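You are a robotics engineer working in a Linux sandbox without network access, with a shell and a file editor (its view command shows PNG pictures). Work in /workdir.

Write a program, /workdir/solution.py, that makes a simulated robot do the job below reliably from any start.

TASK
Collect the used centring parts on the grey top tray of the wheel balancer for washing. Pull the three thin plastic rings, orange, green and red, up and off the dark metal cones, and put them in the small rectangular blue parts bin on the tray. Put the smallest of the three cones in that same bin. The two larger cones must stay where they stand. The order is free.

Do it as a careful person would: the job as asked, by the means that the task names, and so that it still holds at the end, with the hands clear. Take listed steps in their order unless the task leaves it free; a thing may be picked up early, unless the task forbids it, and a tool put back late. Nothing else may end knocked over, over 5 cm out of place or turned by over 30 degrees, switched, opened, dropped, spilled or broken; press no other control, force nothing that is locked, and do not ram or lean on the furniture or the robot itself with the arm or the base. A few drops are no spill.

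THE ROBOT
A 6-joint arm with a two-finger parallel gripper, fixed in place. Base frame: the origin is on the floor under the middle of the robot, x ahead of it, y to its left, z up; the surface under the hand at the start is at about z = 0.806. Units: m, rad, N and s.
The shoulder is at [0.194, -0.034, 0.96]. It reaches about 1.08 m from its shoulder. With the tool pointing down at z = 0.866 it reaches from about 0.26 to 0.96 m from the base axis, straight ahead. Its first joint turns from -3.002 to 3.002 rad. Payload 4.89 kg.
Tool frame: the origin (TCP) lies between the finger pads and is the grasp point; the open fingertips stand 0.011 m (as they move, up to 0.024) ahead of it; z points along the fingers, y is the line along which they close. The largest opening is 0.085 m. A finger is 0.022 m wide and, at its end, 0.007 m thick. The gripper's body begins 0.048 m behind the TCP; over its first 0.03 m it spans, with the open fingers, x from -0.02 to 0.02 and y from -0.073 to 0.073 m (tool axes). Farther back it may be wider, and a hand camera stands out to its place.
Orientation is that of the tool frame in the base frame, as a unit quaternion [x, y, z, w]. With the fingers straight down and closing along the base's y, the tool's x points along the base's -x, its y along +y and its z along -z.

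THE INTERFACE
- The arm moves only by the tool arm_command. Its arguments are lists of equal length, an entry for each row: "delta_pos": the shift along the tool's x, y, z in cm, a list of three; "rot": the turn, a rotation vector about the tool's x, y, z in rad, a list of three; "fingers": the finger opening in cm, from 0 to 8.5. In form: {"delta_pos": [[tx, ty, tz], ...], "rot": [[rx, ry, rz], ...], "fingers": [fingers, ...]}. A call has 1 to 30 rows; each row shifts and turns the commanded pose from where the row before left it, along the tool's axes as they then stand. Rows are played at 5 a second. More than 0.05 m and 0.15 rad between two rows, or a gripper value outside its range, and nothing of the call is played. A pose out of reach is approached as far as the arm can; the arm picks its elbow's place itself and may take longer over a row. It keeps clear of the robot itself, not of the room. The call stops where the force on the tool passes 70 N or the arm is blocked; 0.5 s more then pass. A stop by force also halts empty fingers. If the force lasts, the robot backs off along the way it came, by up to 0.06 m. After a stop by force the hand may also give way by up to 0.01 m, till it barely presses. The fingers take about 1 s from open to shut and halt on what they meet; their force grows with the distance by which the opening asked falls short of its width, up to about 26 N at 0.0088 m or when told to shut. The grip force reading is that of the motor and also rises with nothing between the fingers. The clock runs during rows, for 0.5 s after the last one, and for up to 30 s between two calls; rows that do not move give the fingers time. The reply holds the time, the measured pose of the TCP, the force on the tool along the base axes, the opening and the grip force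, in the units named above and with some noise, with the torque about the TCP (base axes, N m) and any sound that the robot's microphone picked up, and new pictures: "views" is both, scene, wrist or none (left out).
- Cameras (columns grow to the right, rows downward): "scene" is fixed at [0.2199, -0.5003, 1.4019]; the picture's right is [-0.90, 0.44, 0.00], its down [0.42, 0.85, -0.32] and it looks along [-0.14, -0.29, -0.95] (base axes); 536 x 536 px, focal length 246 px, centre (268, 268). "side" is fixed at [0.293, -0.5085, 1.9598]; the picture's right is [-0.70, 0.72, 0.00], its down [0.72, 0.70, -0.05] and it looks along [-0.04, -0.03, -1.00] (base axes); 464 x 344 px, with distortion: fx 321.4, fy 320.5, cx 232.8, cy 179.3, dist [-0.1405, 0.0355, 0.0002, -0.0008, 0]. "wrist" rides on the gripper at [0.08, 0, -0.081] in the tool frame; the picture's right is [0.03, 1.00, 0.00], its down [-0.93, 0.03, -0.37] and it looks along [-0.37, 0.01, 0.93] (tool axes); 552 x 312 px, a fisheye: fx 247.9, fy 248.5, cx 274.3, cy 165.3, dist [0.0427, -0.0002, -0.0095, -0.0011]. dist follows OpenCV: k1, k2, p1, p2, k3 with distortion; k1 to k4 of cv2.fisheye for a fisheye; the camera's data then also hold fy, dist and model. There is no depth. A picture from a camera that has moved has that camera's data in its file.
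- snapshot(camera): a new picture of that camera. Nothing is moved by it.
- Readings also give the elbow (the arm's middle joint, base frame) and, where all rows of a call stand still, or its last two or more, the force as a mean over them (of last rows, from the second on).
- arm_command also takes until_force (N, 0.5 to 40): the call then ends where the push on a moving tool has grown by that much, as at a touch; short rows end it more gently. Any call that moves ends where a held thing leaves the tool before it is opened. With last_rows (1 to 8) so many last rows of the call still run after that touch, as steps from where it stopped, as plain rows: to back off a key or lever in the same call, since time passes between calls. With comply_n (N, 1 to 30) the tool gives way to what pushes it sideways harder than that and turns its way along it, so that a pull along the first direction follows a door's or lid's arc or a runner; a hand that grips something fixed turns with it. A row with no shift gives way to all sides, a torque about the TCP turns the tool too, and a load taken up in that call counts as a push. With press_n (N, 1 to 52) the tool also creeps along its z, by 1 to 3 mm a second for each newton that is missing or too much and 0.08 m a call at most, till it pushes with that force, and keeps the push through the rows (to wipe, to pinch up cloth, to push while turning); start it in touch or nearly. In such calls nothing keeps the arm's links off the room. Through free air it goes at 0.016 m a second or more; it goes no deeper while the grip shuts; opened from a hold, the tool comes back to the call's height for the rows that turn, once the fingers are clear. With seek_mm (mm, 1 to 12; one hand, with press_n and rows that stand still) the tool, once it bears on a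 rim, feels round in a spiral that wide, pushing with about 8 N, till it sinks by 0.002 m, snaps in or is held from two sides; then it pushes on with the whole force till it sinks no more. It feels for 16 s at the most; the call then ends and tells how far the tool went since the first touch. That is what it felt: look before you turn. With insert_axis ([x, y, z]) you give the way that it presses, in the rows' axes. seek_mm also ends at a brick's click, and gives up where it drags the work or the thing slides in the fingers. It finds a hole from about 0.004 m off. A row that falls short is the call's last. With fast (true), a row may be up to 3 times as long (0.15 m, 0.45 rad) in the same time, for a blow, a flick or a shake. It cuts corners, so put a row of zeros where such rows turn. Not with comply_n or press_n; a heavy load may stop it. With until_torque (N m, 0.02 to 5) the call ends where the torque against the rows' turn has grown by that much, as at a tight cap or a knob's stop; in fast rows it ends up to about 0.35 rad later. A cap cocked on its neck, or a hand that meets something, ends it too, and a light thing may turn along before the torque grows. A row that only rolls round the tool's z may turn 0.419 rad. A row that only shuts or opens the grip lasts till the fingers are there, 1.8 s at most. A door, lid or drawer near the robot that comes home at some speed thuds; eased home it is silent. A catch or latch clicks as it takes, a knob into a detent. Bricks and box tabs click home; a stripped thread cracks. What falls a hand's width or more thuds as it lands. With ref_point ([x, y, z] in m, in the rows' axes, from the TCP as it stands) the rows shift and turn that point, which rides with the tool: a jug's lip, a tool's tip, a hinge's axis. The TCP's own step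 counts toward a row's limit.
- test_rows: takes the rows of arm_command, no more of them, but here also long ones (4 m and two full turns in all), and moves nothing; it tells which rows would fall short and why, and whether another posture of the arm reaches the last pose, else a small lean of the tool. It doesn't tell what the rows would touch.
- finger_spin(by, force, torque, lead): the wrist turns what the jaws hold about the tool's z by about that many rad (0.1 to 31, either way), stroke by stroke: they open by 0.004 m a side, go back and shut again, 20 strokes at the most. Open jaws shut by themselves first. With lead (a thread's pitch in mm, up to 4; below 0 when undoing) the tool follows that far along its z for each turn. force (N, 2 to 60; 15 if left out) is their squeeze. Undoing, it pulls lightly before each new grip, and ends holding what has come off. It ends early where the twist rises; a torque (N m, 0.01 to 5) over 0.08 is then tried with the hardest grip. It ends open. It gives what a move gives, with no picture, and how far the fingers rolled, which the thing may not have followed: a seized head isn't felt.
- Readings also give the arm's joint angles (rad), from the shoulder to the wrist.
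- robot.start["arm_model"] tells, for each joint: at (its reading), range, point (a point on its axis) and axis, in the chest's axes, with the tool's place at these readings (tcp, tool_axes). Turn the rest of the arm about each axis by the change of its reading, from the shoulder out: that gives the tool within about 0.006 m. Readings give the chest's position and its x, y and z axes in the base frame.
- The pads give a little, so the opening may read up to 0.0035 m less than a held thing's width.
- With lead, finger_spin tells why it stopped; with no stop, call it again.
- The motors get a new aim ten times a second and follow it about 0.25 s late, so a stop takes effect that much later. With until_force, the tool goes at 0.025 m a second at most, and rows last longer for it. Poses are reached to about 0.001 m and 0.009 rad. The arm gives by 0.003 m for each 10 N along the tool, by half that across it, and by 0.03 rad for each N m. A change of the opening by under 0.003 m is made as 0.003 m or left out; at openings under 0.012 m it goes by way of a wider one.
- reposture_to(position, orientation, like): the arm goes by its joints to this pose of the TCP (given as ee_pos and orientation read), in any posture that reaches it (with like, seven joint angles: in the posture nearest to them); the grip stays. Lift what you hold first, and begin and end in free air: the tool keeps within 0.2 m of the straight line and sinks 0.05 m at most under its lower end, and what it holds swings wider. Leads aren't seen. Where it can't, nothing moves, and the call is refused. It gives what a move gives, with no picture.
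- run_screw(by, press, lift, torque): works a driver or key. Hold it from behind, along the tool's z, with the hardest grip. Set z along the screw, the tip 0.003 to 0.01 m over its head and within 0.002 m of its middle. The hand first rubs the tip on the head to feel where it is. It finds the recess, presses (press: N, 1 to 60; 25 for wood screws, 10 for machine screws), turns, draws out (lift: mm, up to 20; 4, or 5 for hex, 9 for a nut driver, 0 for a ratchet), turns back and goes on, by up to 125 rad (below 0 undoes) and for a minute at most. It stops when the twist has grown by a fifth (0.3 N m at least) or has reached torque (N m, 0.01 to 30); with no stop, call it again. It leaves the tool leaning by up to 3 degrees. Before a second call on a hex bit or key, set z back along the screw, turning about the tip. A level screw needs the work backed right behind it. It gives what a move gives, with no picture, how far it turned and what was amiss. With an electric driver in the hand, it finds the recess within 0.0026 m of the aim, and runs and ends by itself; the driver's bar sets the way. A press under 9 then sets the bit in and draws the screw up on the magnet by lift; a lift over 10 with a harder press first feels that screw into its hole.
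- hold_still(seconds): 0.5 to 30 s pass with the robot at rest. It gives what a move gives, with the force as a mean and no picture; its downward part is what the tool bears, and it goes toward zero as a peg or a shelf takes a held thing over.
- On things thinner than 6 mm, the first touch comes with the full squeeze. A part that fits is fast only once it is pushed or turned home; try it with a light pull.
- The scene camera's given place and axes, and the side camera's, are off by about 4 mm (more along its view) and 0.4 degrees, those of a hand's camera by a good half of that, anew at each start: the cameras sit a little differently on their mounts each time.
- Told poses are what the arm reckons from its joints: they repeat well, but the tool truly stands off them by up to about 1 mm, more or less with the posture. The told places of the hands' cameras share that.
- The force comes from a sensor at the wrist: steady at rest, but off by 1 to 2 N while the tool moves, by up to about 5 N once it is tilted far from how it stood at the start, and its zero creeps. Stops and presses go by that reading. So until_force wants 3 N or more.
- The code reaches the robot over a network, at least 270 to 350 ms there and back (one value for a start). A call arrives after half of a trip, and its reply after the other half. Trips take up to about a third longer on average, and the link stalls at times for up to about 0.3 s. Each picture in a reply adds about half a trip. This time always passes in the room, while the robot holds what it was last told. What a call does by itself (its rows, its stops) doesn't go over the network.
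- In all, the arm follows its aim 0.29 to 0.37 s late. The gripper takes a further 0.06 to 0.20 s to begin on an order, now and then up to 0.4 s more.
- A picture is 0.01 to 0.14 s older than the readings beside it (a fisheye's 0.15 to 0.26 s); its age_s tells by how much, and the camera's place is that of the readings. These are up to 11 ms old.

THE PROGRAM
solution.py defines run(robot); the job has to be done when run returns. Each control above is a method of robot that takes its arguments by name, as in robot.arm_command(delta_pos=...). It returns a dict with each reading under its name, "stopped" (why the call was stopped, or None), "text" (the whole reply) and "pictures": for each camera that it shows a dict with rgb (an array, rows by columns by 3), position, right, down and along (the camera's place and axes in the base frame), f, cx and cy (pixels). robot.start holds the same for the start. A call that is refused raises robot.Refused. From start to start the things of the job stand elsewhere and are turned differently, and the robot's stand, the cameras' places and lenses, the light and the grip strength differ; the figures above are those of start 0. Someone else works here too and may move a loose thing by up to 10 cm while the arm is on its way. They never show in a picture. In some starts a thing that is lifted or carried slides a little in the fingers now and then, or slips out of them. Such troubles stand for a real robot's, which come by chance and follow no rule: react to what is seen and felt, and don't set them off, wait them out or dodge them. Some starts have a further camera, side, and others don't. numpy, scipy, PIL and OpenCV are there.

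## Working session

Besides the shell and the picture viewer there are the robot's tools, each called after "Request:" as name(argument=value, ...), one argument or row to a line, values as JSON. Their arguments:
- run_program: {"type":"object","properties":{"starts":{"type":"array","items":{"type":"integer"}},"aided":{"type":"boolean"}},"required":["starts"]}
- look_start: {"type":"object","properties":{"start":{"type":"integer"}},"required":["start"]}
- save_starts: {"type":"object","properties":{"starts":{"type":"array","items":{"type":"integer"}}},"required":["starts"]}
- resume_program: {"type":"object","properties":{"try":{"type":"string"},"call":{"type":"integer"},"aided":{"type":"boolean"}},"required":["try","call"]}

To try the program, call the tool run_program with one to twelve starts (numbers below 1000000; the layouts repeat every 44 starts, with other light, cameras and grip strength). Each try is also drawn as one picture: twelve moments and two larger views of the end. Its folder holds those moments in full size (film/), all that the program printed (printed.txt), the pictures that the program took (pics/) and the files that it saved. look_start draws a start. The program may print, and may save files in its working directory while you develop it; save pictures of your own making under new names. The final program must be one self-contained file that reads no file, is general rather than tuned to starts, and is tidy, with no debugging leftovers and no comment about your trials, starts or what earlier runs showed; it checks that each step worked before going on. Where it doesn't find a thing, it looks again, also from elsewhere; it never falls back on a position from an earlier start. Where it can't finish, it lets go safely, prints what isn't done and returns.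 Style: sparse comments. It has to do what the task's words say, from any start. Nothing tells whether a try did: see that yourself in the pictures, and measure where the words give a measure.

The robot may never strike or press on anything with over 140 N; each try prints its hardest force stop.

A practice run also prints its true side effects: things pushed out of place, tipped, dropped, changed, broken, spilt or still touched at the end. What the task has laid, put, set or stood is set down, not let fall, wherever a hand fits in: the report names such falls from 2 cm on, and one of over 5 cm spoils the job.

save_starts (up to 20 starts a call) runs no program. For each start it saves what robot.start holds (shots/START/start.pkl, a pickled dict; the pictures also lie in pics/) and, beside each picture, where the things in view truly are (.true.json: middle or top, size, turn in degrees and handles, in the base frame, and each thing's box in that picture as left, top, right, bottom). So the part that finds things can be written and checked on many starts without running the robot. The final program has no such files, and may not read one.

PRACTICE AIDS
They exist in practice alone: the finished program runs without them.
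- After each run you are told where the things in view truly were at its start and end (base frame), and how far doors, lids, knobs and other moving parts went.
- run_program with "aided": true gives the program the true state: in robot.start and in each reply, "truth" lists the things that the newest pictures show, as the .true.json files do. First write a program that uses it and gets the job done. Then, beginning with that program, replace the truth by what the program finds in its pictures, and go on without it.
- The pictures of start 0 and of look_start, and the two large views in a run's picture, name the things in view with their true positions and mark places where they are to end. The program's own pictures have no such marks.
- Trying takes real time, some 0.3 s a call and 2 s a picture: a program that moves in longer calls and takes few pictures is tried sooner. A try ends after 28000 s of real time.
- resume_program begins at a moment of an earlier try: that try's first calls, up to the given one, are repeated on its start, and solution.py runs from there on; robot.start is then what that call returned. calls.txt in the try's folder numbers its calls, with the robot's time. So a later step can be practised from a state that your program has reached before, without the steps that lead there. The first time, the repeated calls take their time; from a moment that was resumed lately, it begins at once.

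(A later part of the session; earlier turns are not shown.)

View /workdir/pics/m1.png

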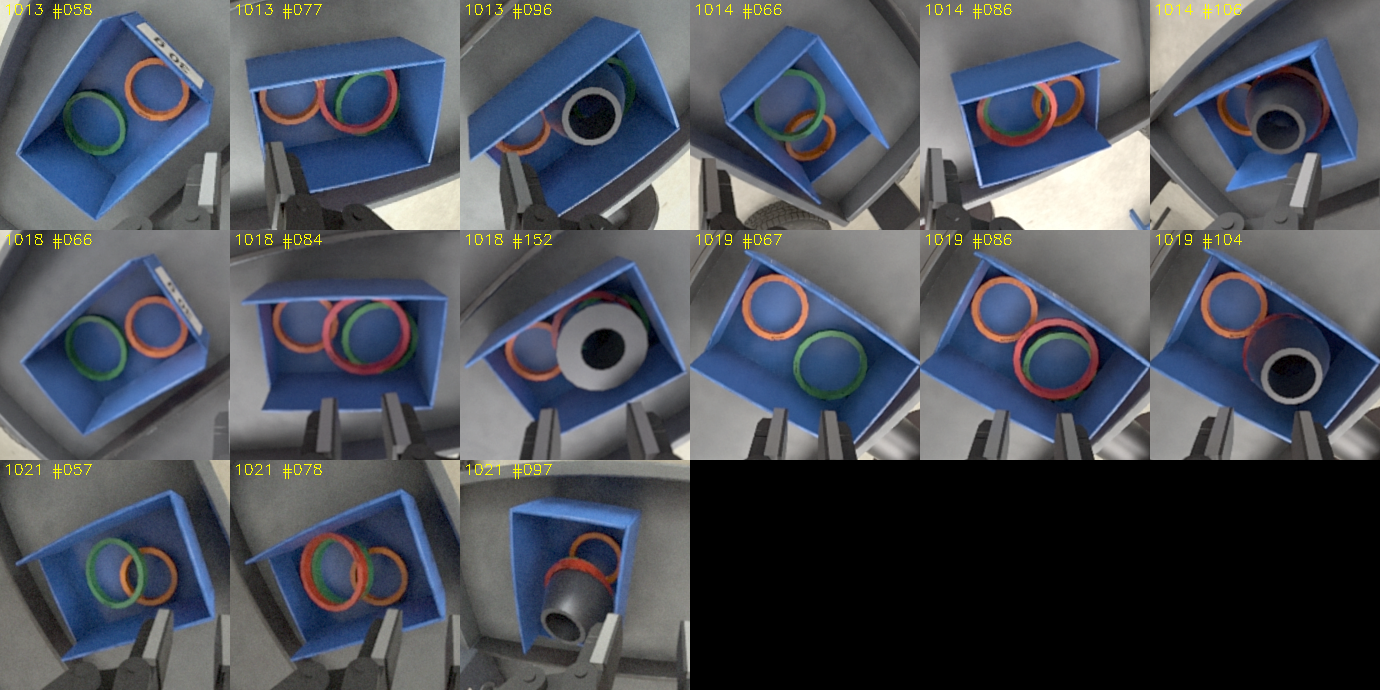

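View /workdir/pics/m.png

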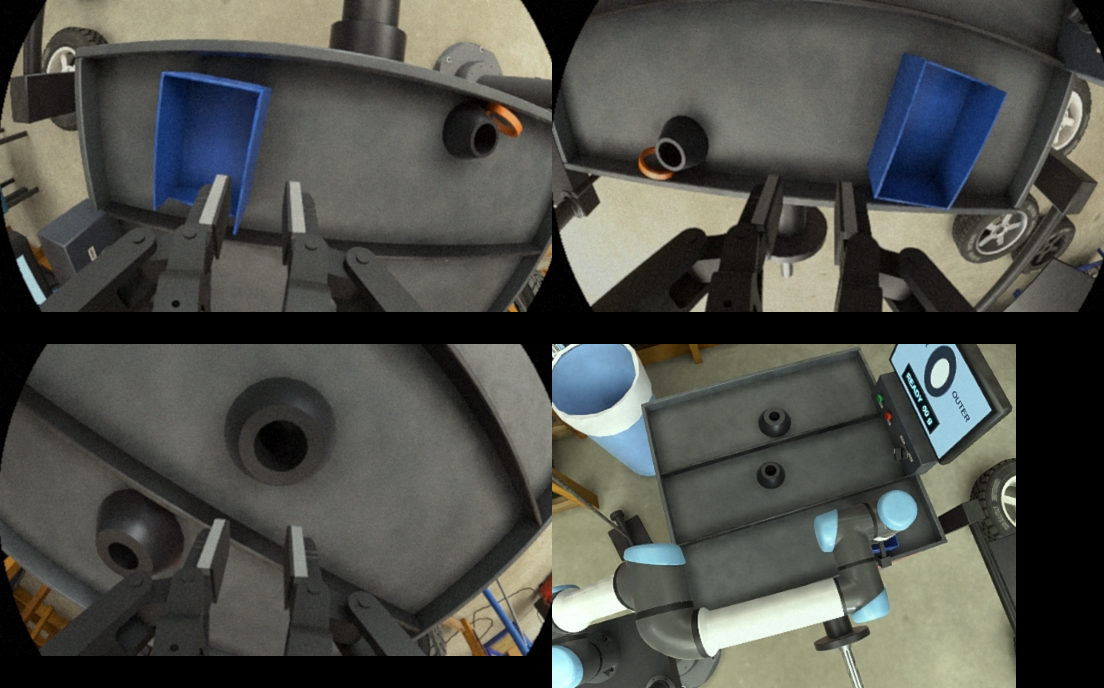

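```bash
cd /workdir && md5sum solution.py && cat src/*.py | md5sum && wc -l solution.py && grep -n "open(\|truth\|pickle\|imwrite\|\.save" solution.py; ls runs | tail -15
```

```text
b02c8bad22749eb98bfbbd2ed60b5ce1  solution.py
b02c8bad22749eb98bfbbd2ed60b5ce1  -
1770 solution.py
036_start175
036_start500013
036_start5001
036_start777715
037_start1012
037_start1013
037_start1014
037_start1015
037_start1016
037_start1017
037_start1018
037_start1019
037_start1020
037_start1021
037_start1022
```

Request:
run_program(
  starts=[1023,1024,1025,1026,1027,1028,1029,1030,1031,1032,1033],
)

```text
start 1023: the program ran to its end; ended at 245 s after 74 calls; force stops 0; side effects: none; picture: runs/038_start1023/film.png
truly, at the start (base frame, m): hub ring middle [0.443, -0.588, 0.856], turned 9.0 degrees; blue weight bin top [0.126, -0.953, 0.81], turned -111.0 degrees; hub ring middle [0.672, -0.515, 0.856], turned 170.0 degrees; hub ring middle [0.122, -0.431, 0.812], turned -29.0 degrees; blue weight bin middle [0.126, -0.953, 0.843], turned -111.0 degrees; eighty millimetre centring cone middle [0.183, -0.442, 0.829], turned 57.0 degrees; one hundred millimetre centring cone middle [0.444, -0.593, 0.829], turned -95.0 degrees; one hundred twenty millimetre centring cone middle [0.679, -0.525, 0.829], turned 66.0 degrees; wide wheel balancer distance arm middle [0.041, -0.312, 0.81], slid to -0.0 (shut 0.0, open 0.18)
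truly, at the end (base frame, m): hub ring middle [0.154, -0.981, 0.815], turned -166.0 degrees; blue weight bin top [0.126, -0.954, 0.81], turned -111.0 degrees; hub ring middle [0.147, -0.961, 0.823], turned 32.0 degrees; hub ring middle [0.09, -0.922, 0.815], turned 87.0 degrees; blue weight bin middle [0.126, -0.954, 0.843], turned -111.0 degrees; eighty millimetre centring cone middle [0.143, -0.95, 0.848], turned 82.0 degrees; one hundred millimetre centring cone middle [0.444, -0.593, 0.829], turned -95.0 degrees; one hundred twenty millimetre centring cone middle [0.679, -0.525, 0.829], turned 66.0 degrees; wide wheel balancer clamp switch middle [0.318, -1.052, 0.867], turned to -0.0 degrees (shut 0.0, open 90.0); wide wheel balancer shaft middle [-0.14, -0.659, 0.707], turned to -0.0 degrees (shut 0.0, open 360.0); wide wheel balancer stop button middle [0.447, -1.069, 0.887], slid to -0.0 (shut 0.0, open 0.004)
truly, parts that move: wide wheel balancer distance arm slides from 0 (shut) to 180 (open) mm: -0 at the start, -0 to -0 on the way, -0 at the end; wide wheel balancer clamp switch turns from 0 (shut) to 90 (open) degrees: -0 at the start, -0 to -0 on the way, -0 at the end; wide wheel balancer stop button slides from 0 (shut) to 4 (open) mm: -0 at the start, -0 to -0 on the way, -0 at the end; wide wheel balancer shaft turns from 0 (shut) to 360 (open) degrees: -0 at the start, -0 to -0 on the way, -0 at the end; wide wheel balancer start button slides from 0 (shut) to 4 (open) mm: -0 at the start, -0 to -0 on the way, -0 at the end
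The three rings and the small cone are in the bin.

start 1024: the program ran to its end; ended at 420 s after 138 calls; force stops 0; side effects: none; picture: runs/038_start1024/film.png
truly, at the start (base frame, m): hub ring middle [0.446, 0.322, 0.816], turned -154.0 degrees; blue weight bin top [0.915, 0.018, 0.814], turned -170.0 degrees; hub ring middle [0.77, 0.601, 0.859], turned 50.0 degrees; hub ring middle [0.454, 0.129, 0.838], turned 71.0 degrees; blue weight bin middle [0.915, 0.018, 0.847], turned -170.0 degrees; eighty millimetre centring cone middle [0.435, 0.072, 0.832], turned -168.0 degrees; one hundred millimetre centring cone middle [0.521, 0.213, 0.832], turned 108.0 degrees; one hundred twenty millimetre centring cone middle [0.755, 0.594, 0.832], turned -36.0 degrees; wide wheel balancer distance arm middle [0.38, -0.115, 0.814], slid to -0.0 (shut 0.0, open 0.18)
truly, at the end (base frame, m): hub ring middle [0.91, -0.011, 0.819], turned 162.0 degrees; blue weight bin top [0.914, 0.02, 0.814], turned -170.0 degrees; hub ring middle [0.919, -0.005, 0.829], turned -67.0 degrees; hub ring middle [0.923, 0.064, 0.819], turned 27.0 degrees; blue weight bin middle [0.914, 0.02, 0.847], turned -170.0 degrees; eighty millimetre centring cone middle [0.918, 0.001, 0.856], turned 38.0 degrees; one hundred millimetre centring cone middle [0.521, 0.213, 0.832], turned 108.0 degrees; one hundred twenty millimetre centring cone middle [0.755, 0.594, 0.832], turned -36.0 degrees; wide wheel balancer clamp switch middle [1.085, 0.241, 0.871], turned to -0.0 degrees (shut 0.0, open 90.0); wide wheel balancer stop button middle [1.088, 0.371, 0.891], slid to -0.0 (shut 0.0, open 0.004); wide wheel balancer shaft middle [0.744, -0.257, 0.711],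 turned to -0.0 degrees (shut 0.0, open 360.0)
truly, parts that move: wide wheel balancer distance arm slides from 0 (shut) to 180 (open) mm: -0 at the start, -0 to -0 on the way, -0 at the end; wide wheel balancer clamp switch turns from 0 (shut) to 90 (open) degrees: -0 at the start, -0 to -0 on the way, -0 at the end; wide wheel balancer stop button slides from 0 (shut) to 4 (open) mm: -0 at the start, -0 to -0 on the way, -0 at the end; wide wheel balancer shaft turns from 0 (shut) to 360 (open) degrees: -0 at the start, -0 to -0 on the way, -0 at the end; wide wheel balancer start button slides from 0 (shut) to 4 (open) mm: -0 at the start, -0 to -0 on the way, -0 at the end
The three rings and the small cone are in the bin.

start 1025: the program ran to its end; ended at 257 s after 80 calls; force stops 0; side effects: none; picture: runs/038_start1025/film.png
truly, at the start (base frame, m): hub ring middle [0.239, -0.632, 0.811], turned 44.0 degrees; blue weight bin top [0.135, -0.54, 0.809], turned 177.0 degrees; hub ring middle [0.622, -0.518, 0.853], turned -13.0 degrees; hub ring middle [0.023, -0.323, 0.811], turned 176.0 degrees; blue weight bin middle [0.135, -0.54, 0.841], turned 177.0 degrees; eighty millimetre centring cone middle [0.102, -0.345, 0.827], turned -95.0 degrees; one hundred millimetre centring cone middle [0.272, -0.549, 0.827], turned -7.0 degrees; one hundred twenty millimetre centring cone middle [0.618, -0.504, 0.827], turned -105.0 degrees; wide wheel balancer distance arm middle [-0.045, -0.343, 0.809], slid to -0.0 (shut 0.0, open 0.18)
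truly, at the end (base frame, m): hub ring middle [0.12, -0.585, 0.814], turned -129.0 degrees; blue weight bin top [0.136, -0.541, 0.809], turned 178.0 degrees; hub ring middle [0.138, -0.561, 0.821], turned 147.0 degrees; hub ring middle [0.142, -0.499, 0.814], turned 171.0 degrees; blue weight bin middle [0.136, -0.541, 0.841], turned 178.0 degrees; eighty millimetre centring cone middle [0.147, -0.558, 0.846], turned -12.0 degrees; one hundred millimetre centring cone middle [0.272, -0.549, 0.827], turned -7.0 degrees; one hundred twenty millimetre centring cone middle [0.618, -0.504, 0.827], turned -105.0 degrees; wide wheel balancer distance arm middle [-0.045, -0.343, 0.809], slid to -0.0 (shut 0.0, open 0.18)
truly, parts that move: wide wheel balancer distance arm slides from 0 (shut) to 180 (open) mm: -0 at the start, -0 to -0 on the way, -0 at the end; wide wheel balancer clamp switch turns from 0 (shut) to 90 (open) degrees: -0 at the start, -0 to -0 on the way, -0 at the end; wide wheel balancer stop button slides from 0 (shut) to 4 (open) mm: -0 at the start, -0 to -0 on the way, -0 at the end; wide wheel balancer start button slides from 0 (shut) to 4 (open) mm: -0 at the start, -0 to -0 on the way, -0 at the end; wide wheel balancer shaft turns from 0 (shut) to 360 (open) degrees: -0 at the start, -0 to -0 on the way, -0 at the end
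The three rings and the small cone are in the bin.

start 1026: the program ran to its end; ended at 235 s after 72 calls; force stops 0; side effects: none; picture: runs/038_start1026/film.png
truly, at the start (base frame, m): hub ring middle [0.833, 0.3, 0.831], turned -123.0 degrees; blue weight bin top [0.845, -0.032, 0.807], turned 176.0 degrees; hub ring middle [0.792, 0.44, 0.851], turned 176.0 degrees; hub ring middle [0.418, 0.03, 0.808], turned -126.0 degrees; blue weight bin middle [0.845, -0.032, 0.839], turned 176.0 degrees; eighty millimetre centring cone middle [0.476, 0.088, 0.825], turned -37.0 degrees; one hundred millimetre centring cone middle [0.877, 0.279, 0.825], turned 141.0 degrees; one hundred twenty millimetre centring cone middle [0.807, 0.448, 0.825], turned 72.0 degrees
truly, at the end (base frame, m): hub ring middle [0.835, -0.065, 0.811], turned 34.0 degrees; blue weight bin top [0.846, -0.032, 0.806], turned 176.0 degrees; hub ring middle [0.85, -0.05, 0.819], turned 44.0 degrees; hub ring middle [0.862, 0.009, 0.811], turned -129.0 degrees; blue weight bin middle [0.846, -0.032, 0.839], turned 176.0 degrees; eighty millimetre centring cone middle [0.857, -0.038, 0.843], turned -170.0 degrees; one hundred millimetre centring cone middle [0.877, 0.279, 0.825], turned 141.0 degrees; one hundred twenty millimetre centring cone middle [0.807, 0.448, 0.825], turned 72.0 degrees; wide wheel balancer clamp switch middle [1.086, 0.168, 0.863], turned to -0.0 degrees (shut 0.0, open 90.0); wide wheel balancer shaft middle [0.688, -0.285, 0.703], turned to -0.0 degrees (shut 0.0, open 360.0); wide wheel balancer stop button middle [1.105, 0.297, 0.883], slid to -0.0 (shut 0.0, open 0.004)
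truly, parts that move: wide wheel balancer distance arm slides from 0 (shut) to 180 (open) mm: -0 at the start, -0 to -0 on the way, -0 at the end; wide wheel balancer start button slides from 0 (shut) to 4 (open) mm: -0 at the start, -0 to -0 on the way, -0 at the end; wide wheel balancer stop button slides from 0 (shut) to 4 (open) mm: -0 at the start, -0 to -0 on the way, -0 at the end; wide wheel balancer clamp switch turns from 0 (shut) to 90 (open) degrees: -0 at the start, -0 to -0 on the way, -0 at the end; wide wheel balancer shaft turns from 0 (shut) to 360 (open) degrees: -0 at the start, -0 to -0 on the way, -0 at the end
The three rings and the small cone are in the bin.

start 1027: the program ran to its end; ended at 231 s after 73 calls; force stops 0; side effects: none; picture: runs/038_start1027/film.png
truly, at the start (base frame, m): hub ring middle [0.551, 0.112, 0.86], turned -158.0 degrees; blue weight bin top [0.773, -0.401, 0.814], turned 113.0 degrees; hub ring middle [0.774, 0.352, 0.86], turned -23.0 degrees; hub ring middle [0.54, -0.312, 0.815], turned 10.0 degrees; blue weight bin middle [0.773, -0.401, 0.848], turned 113.0 degrees; eighty millimetre centring cone middle [0.595, -0.352, 0.833], turned 39.0 degrees; one hundred millimetre centring cone middle [0.555, 0.107, 0.833], turned 92.0 degrees; one hundred twenty millimetre centring cone middle [0.776, 0.345, 0.833], turned -111.0 degrees
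truly, at the end (base frame, m): blue weight bin top [0.773, -0.401, 0.814], turned 113.0 degrees; hub ring middle [0.824, -0.397, 0.818], turned 55.0 degrees; blue weight bin middle [0.773, -0.401, 0.848], turned 113.0 degrees; eighty millimetre centring cone middle [0.758, -0.412, 0.852], turned 54.0 degrees; one hundred millimetre centring cone middle [0.555, 0.107, 0.833], turned 92.0 degrees; one hundred twenty millimetre centring cone middle [0.776, 0.345, 0.833], turned -111.0 degrees; wide wheel balancer distance arm middle [0.28, -0.157, 0.813], slid to -0.0 (shut 0.0, open 0.18)
truly, parts that move: wide wheel balancer distance arm slides from 0 (shut) to 180 (open) mm: -0 at the start, -0 to -0 on the way, -0 at the end; wide wheel balancer shaft turns from 0 (shut) to 360 (open) degrees: -0 at the start, -0 to -0 on the way, -0 at the end; wide wheel balancer clamp switch turns from 0 (shut) to 90 (open) degrees: -0 at the start, -0 to -0 on the way, -0 at the end; wide wheel balancer stop button slides from 0 (shut) to 4 (open) mm: -0 at the start, -0 to -0 on the way, -0 at the end; wide wheel balancer start button slides from 0 (shut) to 4 (open) mm: -0 at the start, -0 to -0 on the way, -0 at the end
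The three rings and the small cone are in the bin.

start 1028: the program ran to its end; ended at 241 s after 72 calls; force stops 0; side effects: none; picture: runs/038_start1028/film.png
truly, at the start (base frame, m): hub ring middle [0.682, -0.201, 0.862], turned 1.0 degrees; blue weight bin top [0.693, -0.55, 0.816], turned -57.0 degrees; hub ring middle [0.863, -0.028, 0.862], turned 131.0 degrees; hub ring middle [0.317, -0.21, 0.837], turned 46.0 degrees; blue weight bin middle [0.693, -0.55, 0.85], turned -57.0 degrees; eighty millimetre centring cone middle [0.367, -0.195, 0.835], turned 83.0 degrees; one hundred millimetre centring cone middle [0.683, -0.208, 0.835], turned -90.0 degrees; one hundred twenty millimetre centring cone middle [0.877, -0.025, 0.835], turned 35.0 degrees
truly, at the end (base frame, m): hub ring middle [0.731, -0.536, 0.821], turned 150.0 degrees; blue weight bin top [0.693, -0.55, 0.816], turned -57.0 degrees; hub ring middle [0.651, -0.561, 0.821], turned 32.0 degrees; blue weight bin middle [0.693, -0.55, 0.85], turned -57.0 degrees; eighty millimetre centring cone middle [0.709, -0.54, 0.854], turned -2.0 degrees; one hundred millimetre centring cone middle [0.683, -0.208, 0.835], turned -90.0 degrees; one hundred twenty millimetre centring cone middle [0.877, -0.025, 0.835], turned 35.0 degrees; wide wheel balancer clamp switch middle [0.998, -0.556, 0.873], turned to -0.0 degrees (shut 0.0, open 90.0); wide wheel balancer shaft middle [0.411, -0.699, 0.713], turned to -0.0 degrees (shut 0.0, open 360.0)
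truly, parts that move: wide wheel balancer distance arm slides from 0 (shut) to 180 (open) mm: -0 at the start, -0 to -0 on the way, -0 at the end; wide wheel balancer clamp switch turns from 0 (shut) to 90 (open) degrees: -0 at the start, -0 to -0 on the way, -0 at the end; wide wheel balancer stop button slides from 0 (shut) to 4 (open) mm: -0 at the start, -0 to -0 on the way, -0 at the end; wide wheel balancer start button slides from 0 (shut) to 4 (open) mm: -0 at the start, -0 to -0 on the way, -0 at the end; wide wheel balancer shaft turns from 0 (shut) to 360 (open) degrees: -0 at the start, -0 to -0 on the way, -0 at the end
The three rings and the small cone are in the bin.

start 1029: the program ran to its end; ended at 251 s after 82 calls; force stops 0; side effects: none; picture: runs/038_start1029/film.png
truly, at the start (base frame, m): hub ring middle [0.344, -0.727, 0.86], turned 61.0 degrees; blue weight bin top [0.107, -0.811, 0.815], turned -157.0 degrees; hub ring middle [0.696, -0.431, 0.86], turned 97.0 degrees; hub ring middle [0.198, -0.353, 0.86], turned -166.0 degrees; blue weight bin middle [0.107, -0.811, 0.848], turned -157.0 degrees; eighty millimetre centring cone middle [0.201, -0.345, 0.833], turned 92.0 degrees; one hundred millimetre centring cone middle [0.351, -0.736, 0.833], turned -42.0 degrees; one hundred twenty millimetre centring cone middle [0.704, -0.435, 0.833], turned -13.0 degrees
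truly, at the end (base frame, m): blue weight bin top [0.107, -0.814, 0.815], turned -157.0 degrees; hub ring middle [0.111, -0.839, 0.829], turned -124.0 degrees; hub ring middle [0.104, -0.762, 0.819], turned 85.0 degrees; blue weight bin middle [0.107, -0.814, 0.848], turned -157.0 degrees; eighty millimetre centring cone middle [0.115, -0.836, 0.856], turned 54.0 degrees; one hundred millimetre centring cone middle [0.351, -0.736, 0.833], turned -42.0 degrees; one hundred twenty millimetre centring cone middle [0.704, -0.435, 0.833], turned -13.0 degrees; wide wheel balancer clamp switch middle [0.316, -1.055, 0.871], turned to -0.0 degrees (shut 0.0, open 90.0); wide wheel balancer shaft middle [-0.154, -0.677, 0.711], turned to -0.0 degrees (shut 0.0, open 360.0)
truly, parts that move: wide wheel balancer distance arm slides from 0 (shut) to 180 (open) mm: -0 at the start, -0 to -0 on the way, -0 at the end; wide wheel balancer clamp switch turns from 0 (shut) to 90 (open) degrees: -0 at the start, -0 to -0 on the way, -0 at the end; wide wheel balancer stop button slides from 0 (shut) to 4 (open) mm: -0 at the start, -0 to -0 on the way, -0 at the end; wide wheel balancer shaft turns from 0 (shut) to 360 (open) degrees: -0 at the start, -0 to -0 on the way, -0 at the end; wide wheel balancer start button slides from 0 (shut) to 4 (open) mm: -0 at the start, -0 to -0 on the way, -0 at the end
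The three rings and the small cone are in the bin.

start 1030: the program ran to its end; ended at 226 s after 72 calls; force stops 0; side effects: none; picture: runs/038_start1030/film.png
truly, at the start (base frame, m): hub ring middle [0.557, -0.659, 0.859], turned -143.0 degrees; blue weight bin top [0.119, -0.671, 0.813], turned -29.0 degrees; hub ring middle [0.637, -0.417, 0.859], turned 30.0 degrees; hub ring middle [0.209, -0.408, 0.859], turned 116.0 degrees; blue weight bin middle [0.119, -0.671, 0.847], turned -29.0 degrees; eighty millimetre centring cone middle [0.216, -0.417, 0.832], turned 36.0 degrees; one hundred millimetre centring cone middle [0.56, -0.645, 0.832], turned 123.0 degrees; one hundred twenty millimetre centring cone middle [0.628, -0.423, 0.832], turned -44.0 degrees; wide wheel balancer shaft middle [-0.16, -0.717, 0.71], turned to -0.0 degrees (shut 0.0, open 360.0)
truly, at the end (base frame, m): hub ring middle [0.154, -0.639, 0.818], turned 48.0 degrees; blue weight bin top [0.12, -0.671, 0.813], turned -29.0 degrees; hub ring middle [0.121, -0.65, 0.825], turned 178.0 degrees; hub ring middle [0.085, -0.698, 0.818], turned 98.0 degrees; blue weight bin middle [0.12, -0.671, 0.847], turned -29.0 degrees; eighty millimetre centring cone middle [0.122, -0.652, 0.852], turned 25.0 degrees; one hundred millimetre centring cone middle [0.56, -0.645, 0.832], turned 123.0 degrees; one hundred twenty millimetre centring cone middle [0.628, -0.423, 0.832], turned -44.0 degrees; wide wheel balancer clamp switch middle [0.31, -1.096, 0.87], turned to -0.0 degrees (shut 0.0, open 90.0); wide wheel balancer shaft middle [-0.16, -0.717, 0.71], turned to -0.0 degrees (shut 0.0, open 360.0)
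truly, parts that move: wide wheel balancer shaft turns from 0 (shut) to 360 (open) degrees: -0 at the start, -0 to -0 on the way, -0 at the end; wide wheel balancer distance arm slides from 0 (shut) to 180 (open) mm: -0 at the start, -0 to -0 on the way, -0 at the end; wide wheel balancer clamp switch turns from 0 (shut) to 90 (open) degrees: -0 at the start, -0 to -0 on the way, -0 at the end
The three rings and the small cone are in the bin.

start 1031: the program ran to its end; ended at 242 s after 73 calls; force stops 0; side effects: none; picture: runs/038_start1031/film.png
truly, at the start (base frame, m): hub ring middle [0.58, -0.602, 0.837], turned -20.0 degrees; blue weight bin top [0.291, -0.788, 0.817], turned -125.0 degrees; hub ring middle [0.796, -0.375, 0.861], turned -49.0 degrees; hub ring middle [0.24, -0.57, 0.818], turned 139.0 degrees; blue weight bin middle [0.291, -0.788, 0.849], turned -125.0 degrees; eighty millimetre centring cone middle [0.277, -0.511, 0.835], turned 76.0 degrees; one hundred millimetre centring cone middle [0.553, -0.562, 0.835], turned -106.0 degrees; one hundred twenty millimetre centring cone middle [0.803, -0.375, 0.835], turned -158.0 degrees
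truly, at the end (base frame, m): hub ring middle [0.31, -0.824, 0.821], turned -107.0 degrees; blue weight bin top [0.291, -0.788, 0.817], turned -125.0 degrees; hub ring middle [0.303, -0.801, 0.829], turned 167.0 degrees; hub ring middle [0.262, -0.747, 0.821], turned -98.0 degrees; blue weight bin middle [0.291, -0.788, 0.849], turned -125.0 degrees; eighty millimetre centring cone middle [0.302, -0.787, 0.852], turned -93.0 degrees; one hundred millimetre centring cone middle [0.553, -0.562, 0.835], turned -106.0 degrees; one hundred twenty millimetre centring cone middle [0.803, -0.375, 0.835], turned -158.0 degrees; wide wheel balancer distance arm middle [0.098, -0.319, 0.816], slid to -0.0 (shut 0.0, open 0.18)
truly, parts that move: wide wheel balancer distance arm slides from 0 (shut) to 180 (open) mm: -0 at the start, -0 to -0 on the way, -0 at the end; wide wheel balancer clamp switch turns from 0 (shut) to 90 (open) degrees: -0 at the start, -0 to -0 on the way, -0 at the end; wide wheel balancer stop button slides from 0 (shut) to 4 (open) mm: -0 at the start, -0 to -0 on the way, -0 at the end; wide wheel balancer start button slides from 0 (shut) to 4 (open) mm: -0 at the start, -0 to -0 on the way, -0 at the end; wide wheel balancer shaft turns from 0 (shut) to 360 (open) degrees: -0 at the start, -0 to -0 on the way, -0 at the end
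The three rings and the small cone are in the bin.

start 1032: the program ran to its end; ended at 270 s after 81 calls; force stops 0; side effects: none; picture: runs/038_start1032/film.png
truly, at the start (base frame, m): hub ring middle [0.364, -0.515, 0.839], turned 50.0 degrees; blue weight bin top [0.113, -1.028, 0.81], turned 177.0 degrees; hub ring middle [0.632, -0.654, 0.854], turned 97.0 degrees; hub ring middle [0.207, -0.408, 0.811], turned -62.0 degrees; blue weight bin middle [0.113, -1.028, 0.842], turned 177.0 degrees; eighty millimetre centring cone middle [0.137, -0.407, 0.828], turned -159.0 degrees; one hundred millimetre centring cone middle [0.397, -0.519, 0.828], turned -73.0 degrees; one hundred twenty millimetre centring cone middle [0.628, -0.655, 0.828], turned 19.0 degrees; wide wheel balancer shaft middle [-0.202, -0.725, 0.706], turned to -0.0 degrees (shut 0.0, open 360.0)
truly, at the end (base frame, m): hub ring middle [0.122, -1.046, 0.82], turned 129.0 degrees; blue weight bin top [0.113, -1.029, 0.81], turned 177.0 degrees; hub ring middle [0.123, -1.024, 0.829], turned 8.0 degrees; hub ring middle [0.111, -1.001, 0.814], turned 21.0 degrees; blue weight bin middle [0.113, -1.029, 0.842], turned 177.0 degrees; eighty millimetre centring cone middle [0.116, -1.036, 0.857], turned 36.0 degrees; one hundred millimetre centring cone middle [0.397, -0.519, 0.828], turned -73.0 degrees; one hundred twenty millimetre centring cone middle [0.628, -0.655, 0.828], turned 19.0 degrees; wide wheel balancer distance arm middle [-0.016, -0.382, 0.809], slid to -0.0 (shut 0.0, open 0.18)
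truly, parts that move: wide wheel balancer shaft turns from 0 (shut) to 360 (open) degrees: -0 at the start, -0 to -0 on the way, -0 at the end; wide wheel balancer distance arm slides from 0 (shut) to 180 (open) mm: -0 at the start, -0 to -0 on the way, -0 at the end; wide wheel balancer clamp switch turns from 0 (shut) to 90 (open) degrees: -0 at the start, -0 to -0 on the way, -0 at the end; wide wheel balancer stop button slides from 0 (shut) to 4 (open) mm: -0 at the start, -0 to -0 on the way, -0 at the end; wide wheel balancer start button slides from 0 (shut) to 4 (open) mm: -0 at the start, -0 to -0 on the way, -0 at the end
The three rings and the small cone are in the bin.

start 1033: the program ran to its end; ended at 228 s after 70 calls; force stops 0; side effects: hub ring was let fall 5 cm into its place; picture: runs/038_start1033/film.png
truly, at the start (base frame, m): hub ring middle [0.444, -0.37, 0.858], turned 126.0 degrees; blue weight bin top [0.099, -0.92, 0.812], turned -2.0 degrees; hub ring middle [0.65, -0.713, 0.858], turned 89.0 degrees; hub ring middle [0.211, -0.613, 0.814], turned -124.0 degrees; blue weight bin middle [0.099, -0.92, 0.846], turned -2.0 degrees; eighty millimetre centring cone middle [0.174, -0.561, 0.831], turned 158.0 degrees; one hundred millimetre centring cone middle [0.447, -0.38, 0.831], turned 21.0 degrees; one hundred twenty millimetre centring cone middle [0.64, -0.715, 0.831], turned -11.0 degrees; wide wheel balancer shaft middle [-0.174, -0.682, 0.709], turned to -0.0 degrees (shut 0.0, open 360.0)
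truly, at the end (base frame, m): blue weight bin top [0.098, -0.914, 0.812], turned -1.0 degrees; hub ring middle [0.094, -0.96, 0.817], turned -78.0 degrees; blue weight bin middle [0.098, -0.914, 0.846], turned -1.0 degrees; eighty millimetre centring cone middle [0.105, -0.895, 0.85], turned -157.0 degrees; one hundred millimetre centring cone middle [0.447, -0.38, 0.831], turned 21.0 degrees; one hundred twenty millimetre centring cone middle [0.641, -0.715, 0.831], turned -12.0 degrees; wide wheel balancer distance arm middle [0.004, -0.334, 0.812], slid to -0.0 (shut 0.0, open 0.18)
truly, parts that move: wide wheel balancer shaft turns from 0 (shut) to 360 (open) degrees: -0 at the start, -0 to -0 on the way, -0 at the end; wide wheel balancer distance arm slides from 0 (shut) to 180 (open) mm: -0 at the start, -0 to -0 on the way, -0 at the end; wide wheel balancer start button slides from 0 (shut) to 4 (open) mm: -0 at the start, -0 to -0 on the way, -0 at the end; wide wheel balancer stop button slides from 0 (shut) to 4 (open) mm: -0 at the start, -0 to -0 on the way, -0 at the end; wide wheel balancer clamp switch turns from 0 (shut) to 90 (open) degrees: -0 at the start, -0 to -0 on the way, -0 at the end
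The three rings and the small cone are in the bin.
```

```bash
cd /workdir && cut -c1-260 runs/038_start1033/calls.txt; cat runs/038_start1033/printed.txt; ls runs/038_start1033/pics | grep png | tr '\n' ' '
```

```text
1 3.1 s arm_command
2 8.3 s arm_command
3 12.1 s arm_command
4 17.6 s arm_command
5 21.6 s arm_command
6 23.2 s arm_command
7 24.5 s arm_command
8 29.7 s arm_command
9 33.5 s arm_command
10 37.2 s arm_command
11 41.2 s arm_command
12 44.0 s arm_command
13 46.9 s arm_command
14 50.5 s arm_command
15 52.9 s arm_command
16 57.6 s arm_command
17 60.1 s arm_command
18 62.7 s arm_command
19 64.2 s arm_command
20 70.9 s arm_command
21 73.0 s arm_command
22 75.5 s arm_command
23 81.3 s arm_command
24 84.6 s arm_command
25 87.8 s arm_command
26 89.4 s arm_command
27 94.1 s arm_command
28 96.7 s arm_command
29 99.2 s arm_command
30 100.8 s arm_command
31 106.9 s arm_command
32 109.4 s arm_command
33 112.7 s arm_command
34 114.8 s arm_command
35 117.2 s arm_command
36 122.7 s arm_command
37 130.0 s arm_command
38 132.4 s arm_command
39 136.0 s arm_command
40 137.6 s arm_command
41 142.3 s arm_command
42 144.8 s arm_command
43 147.4 s arm_command
44 148.9 s arm_command
45 156.3 s arm_command
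46 159.2 s arm_command
47 161.6 s arm_command
48 167.5 s arm_command
49 169.6 s arm_command
50 171.8 s arm_command
51 174.3 s arm_command
52 177.7 s arm_command
53 181.1 s arm_command
54 184.4 s arm_command
55 186.1 s arm_command
56 190.9 s arm_command
57 193.4 s arm_command
58 196.0 s arm_command
59 197.5 s arm_command
60 202.9 s arm_command
61 205.1 s arm_command
62 210.6 s arm_command
63 212.7 s arm_command
64 215.0 s arm_command
65 216.8 s arm_command
66 218.9 s arm_command
67 219.4 s snapshot
68 219.8 s snapshot
69 225.4 s arm_command
70 227.4 s arm_command
The three rings and the small cone are in the bin.
000_scene.png 000_side.png 000_wrist.png 002_wrist.png 004_wrist.png 011_wrist.png 013_wrist.png 014_wrist.png 016_wrist.png 017_wrist.png 019_wrist.png 020_wrist.png 029_wrist.png 032_wrist.png 033_wrist.png 035_wrist.png 036_wrist.png 045_wrist.png 051_wrist.png 052_wrist.png 056_wrist.png 057_wrist.png 067_wrist.png 073_wrist.png 074_wrist.png 076_wrist.png 077_wrist.png 084_wrist.png 092_wrist.png 093_scene.png 094_side.png 095_wrist.png 
```

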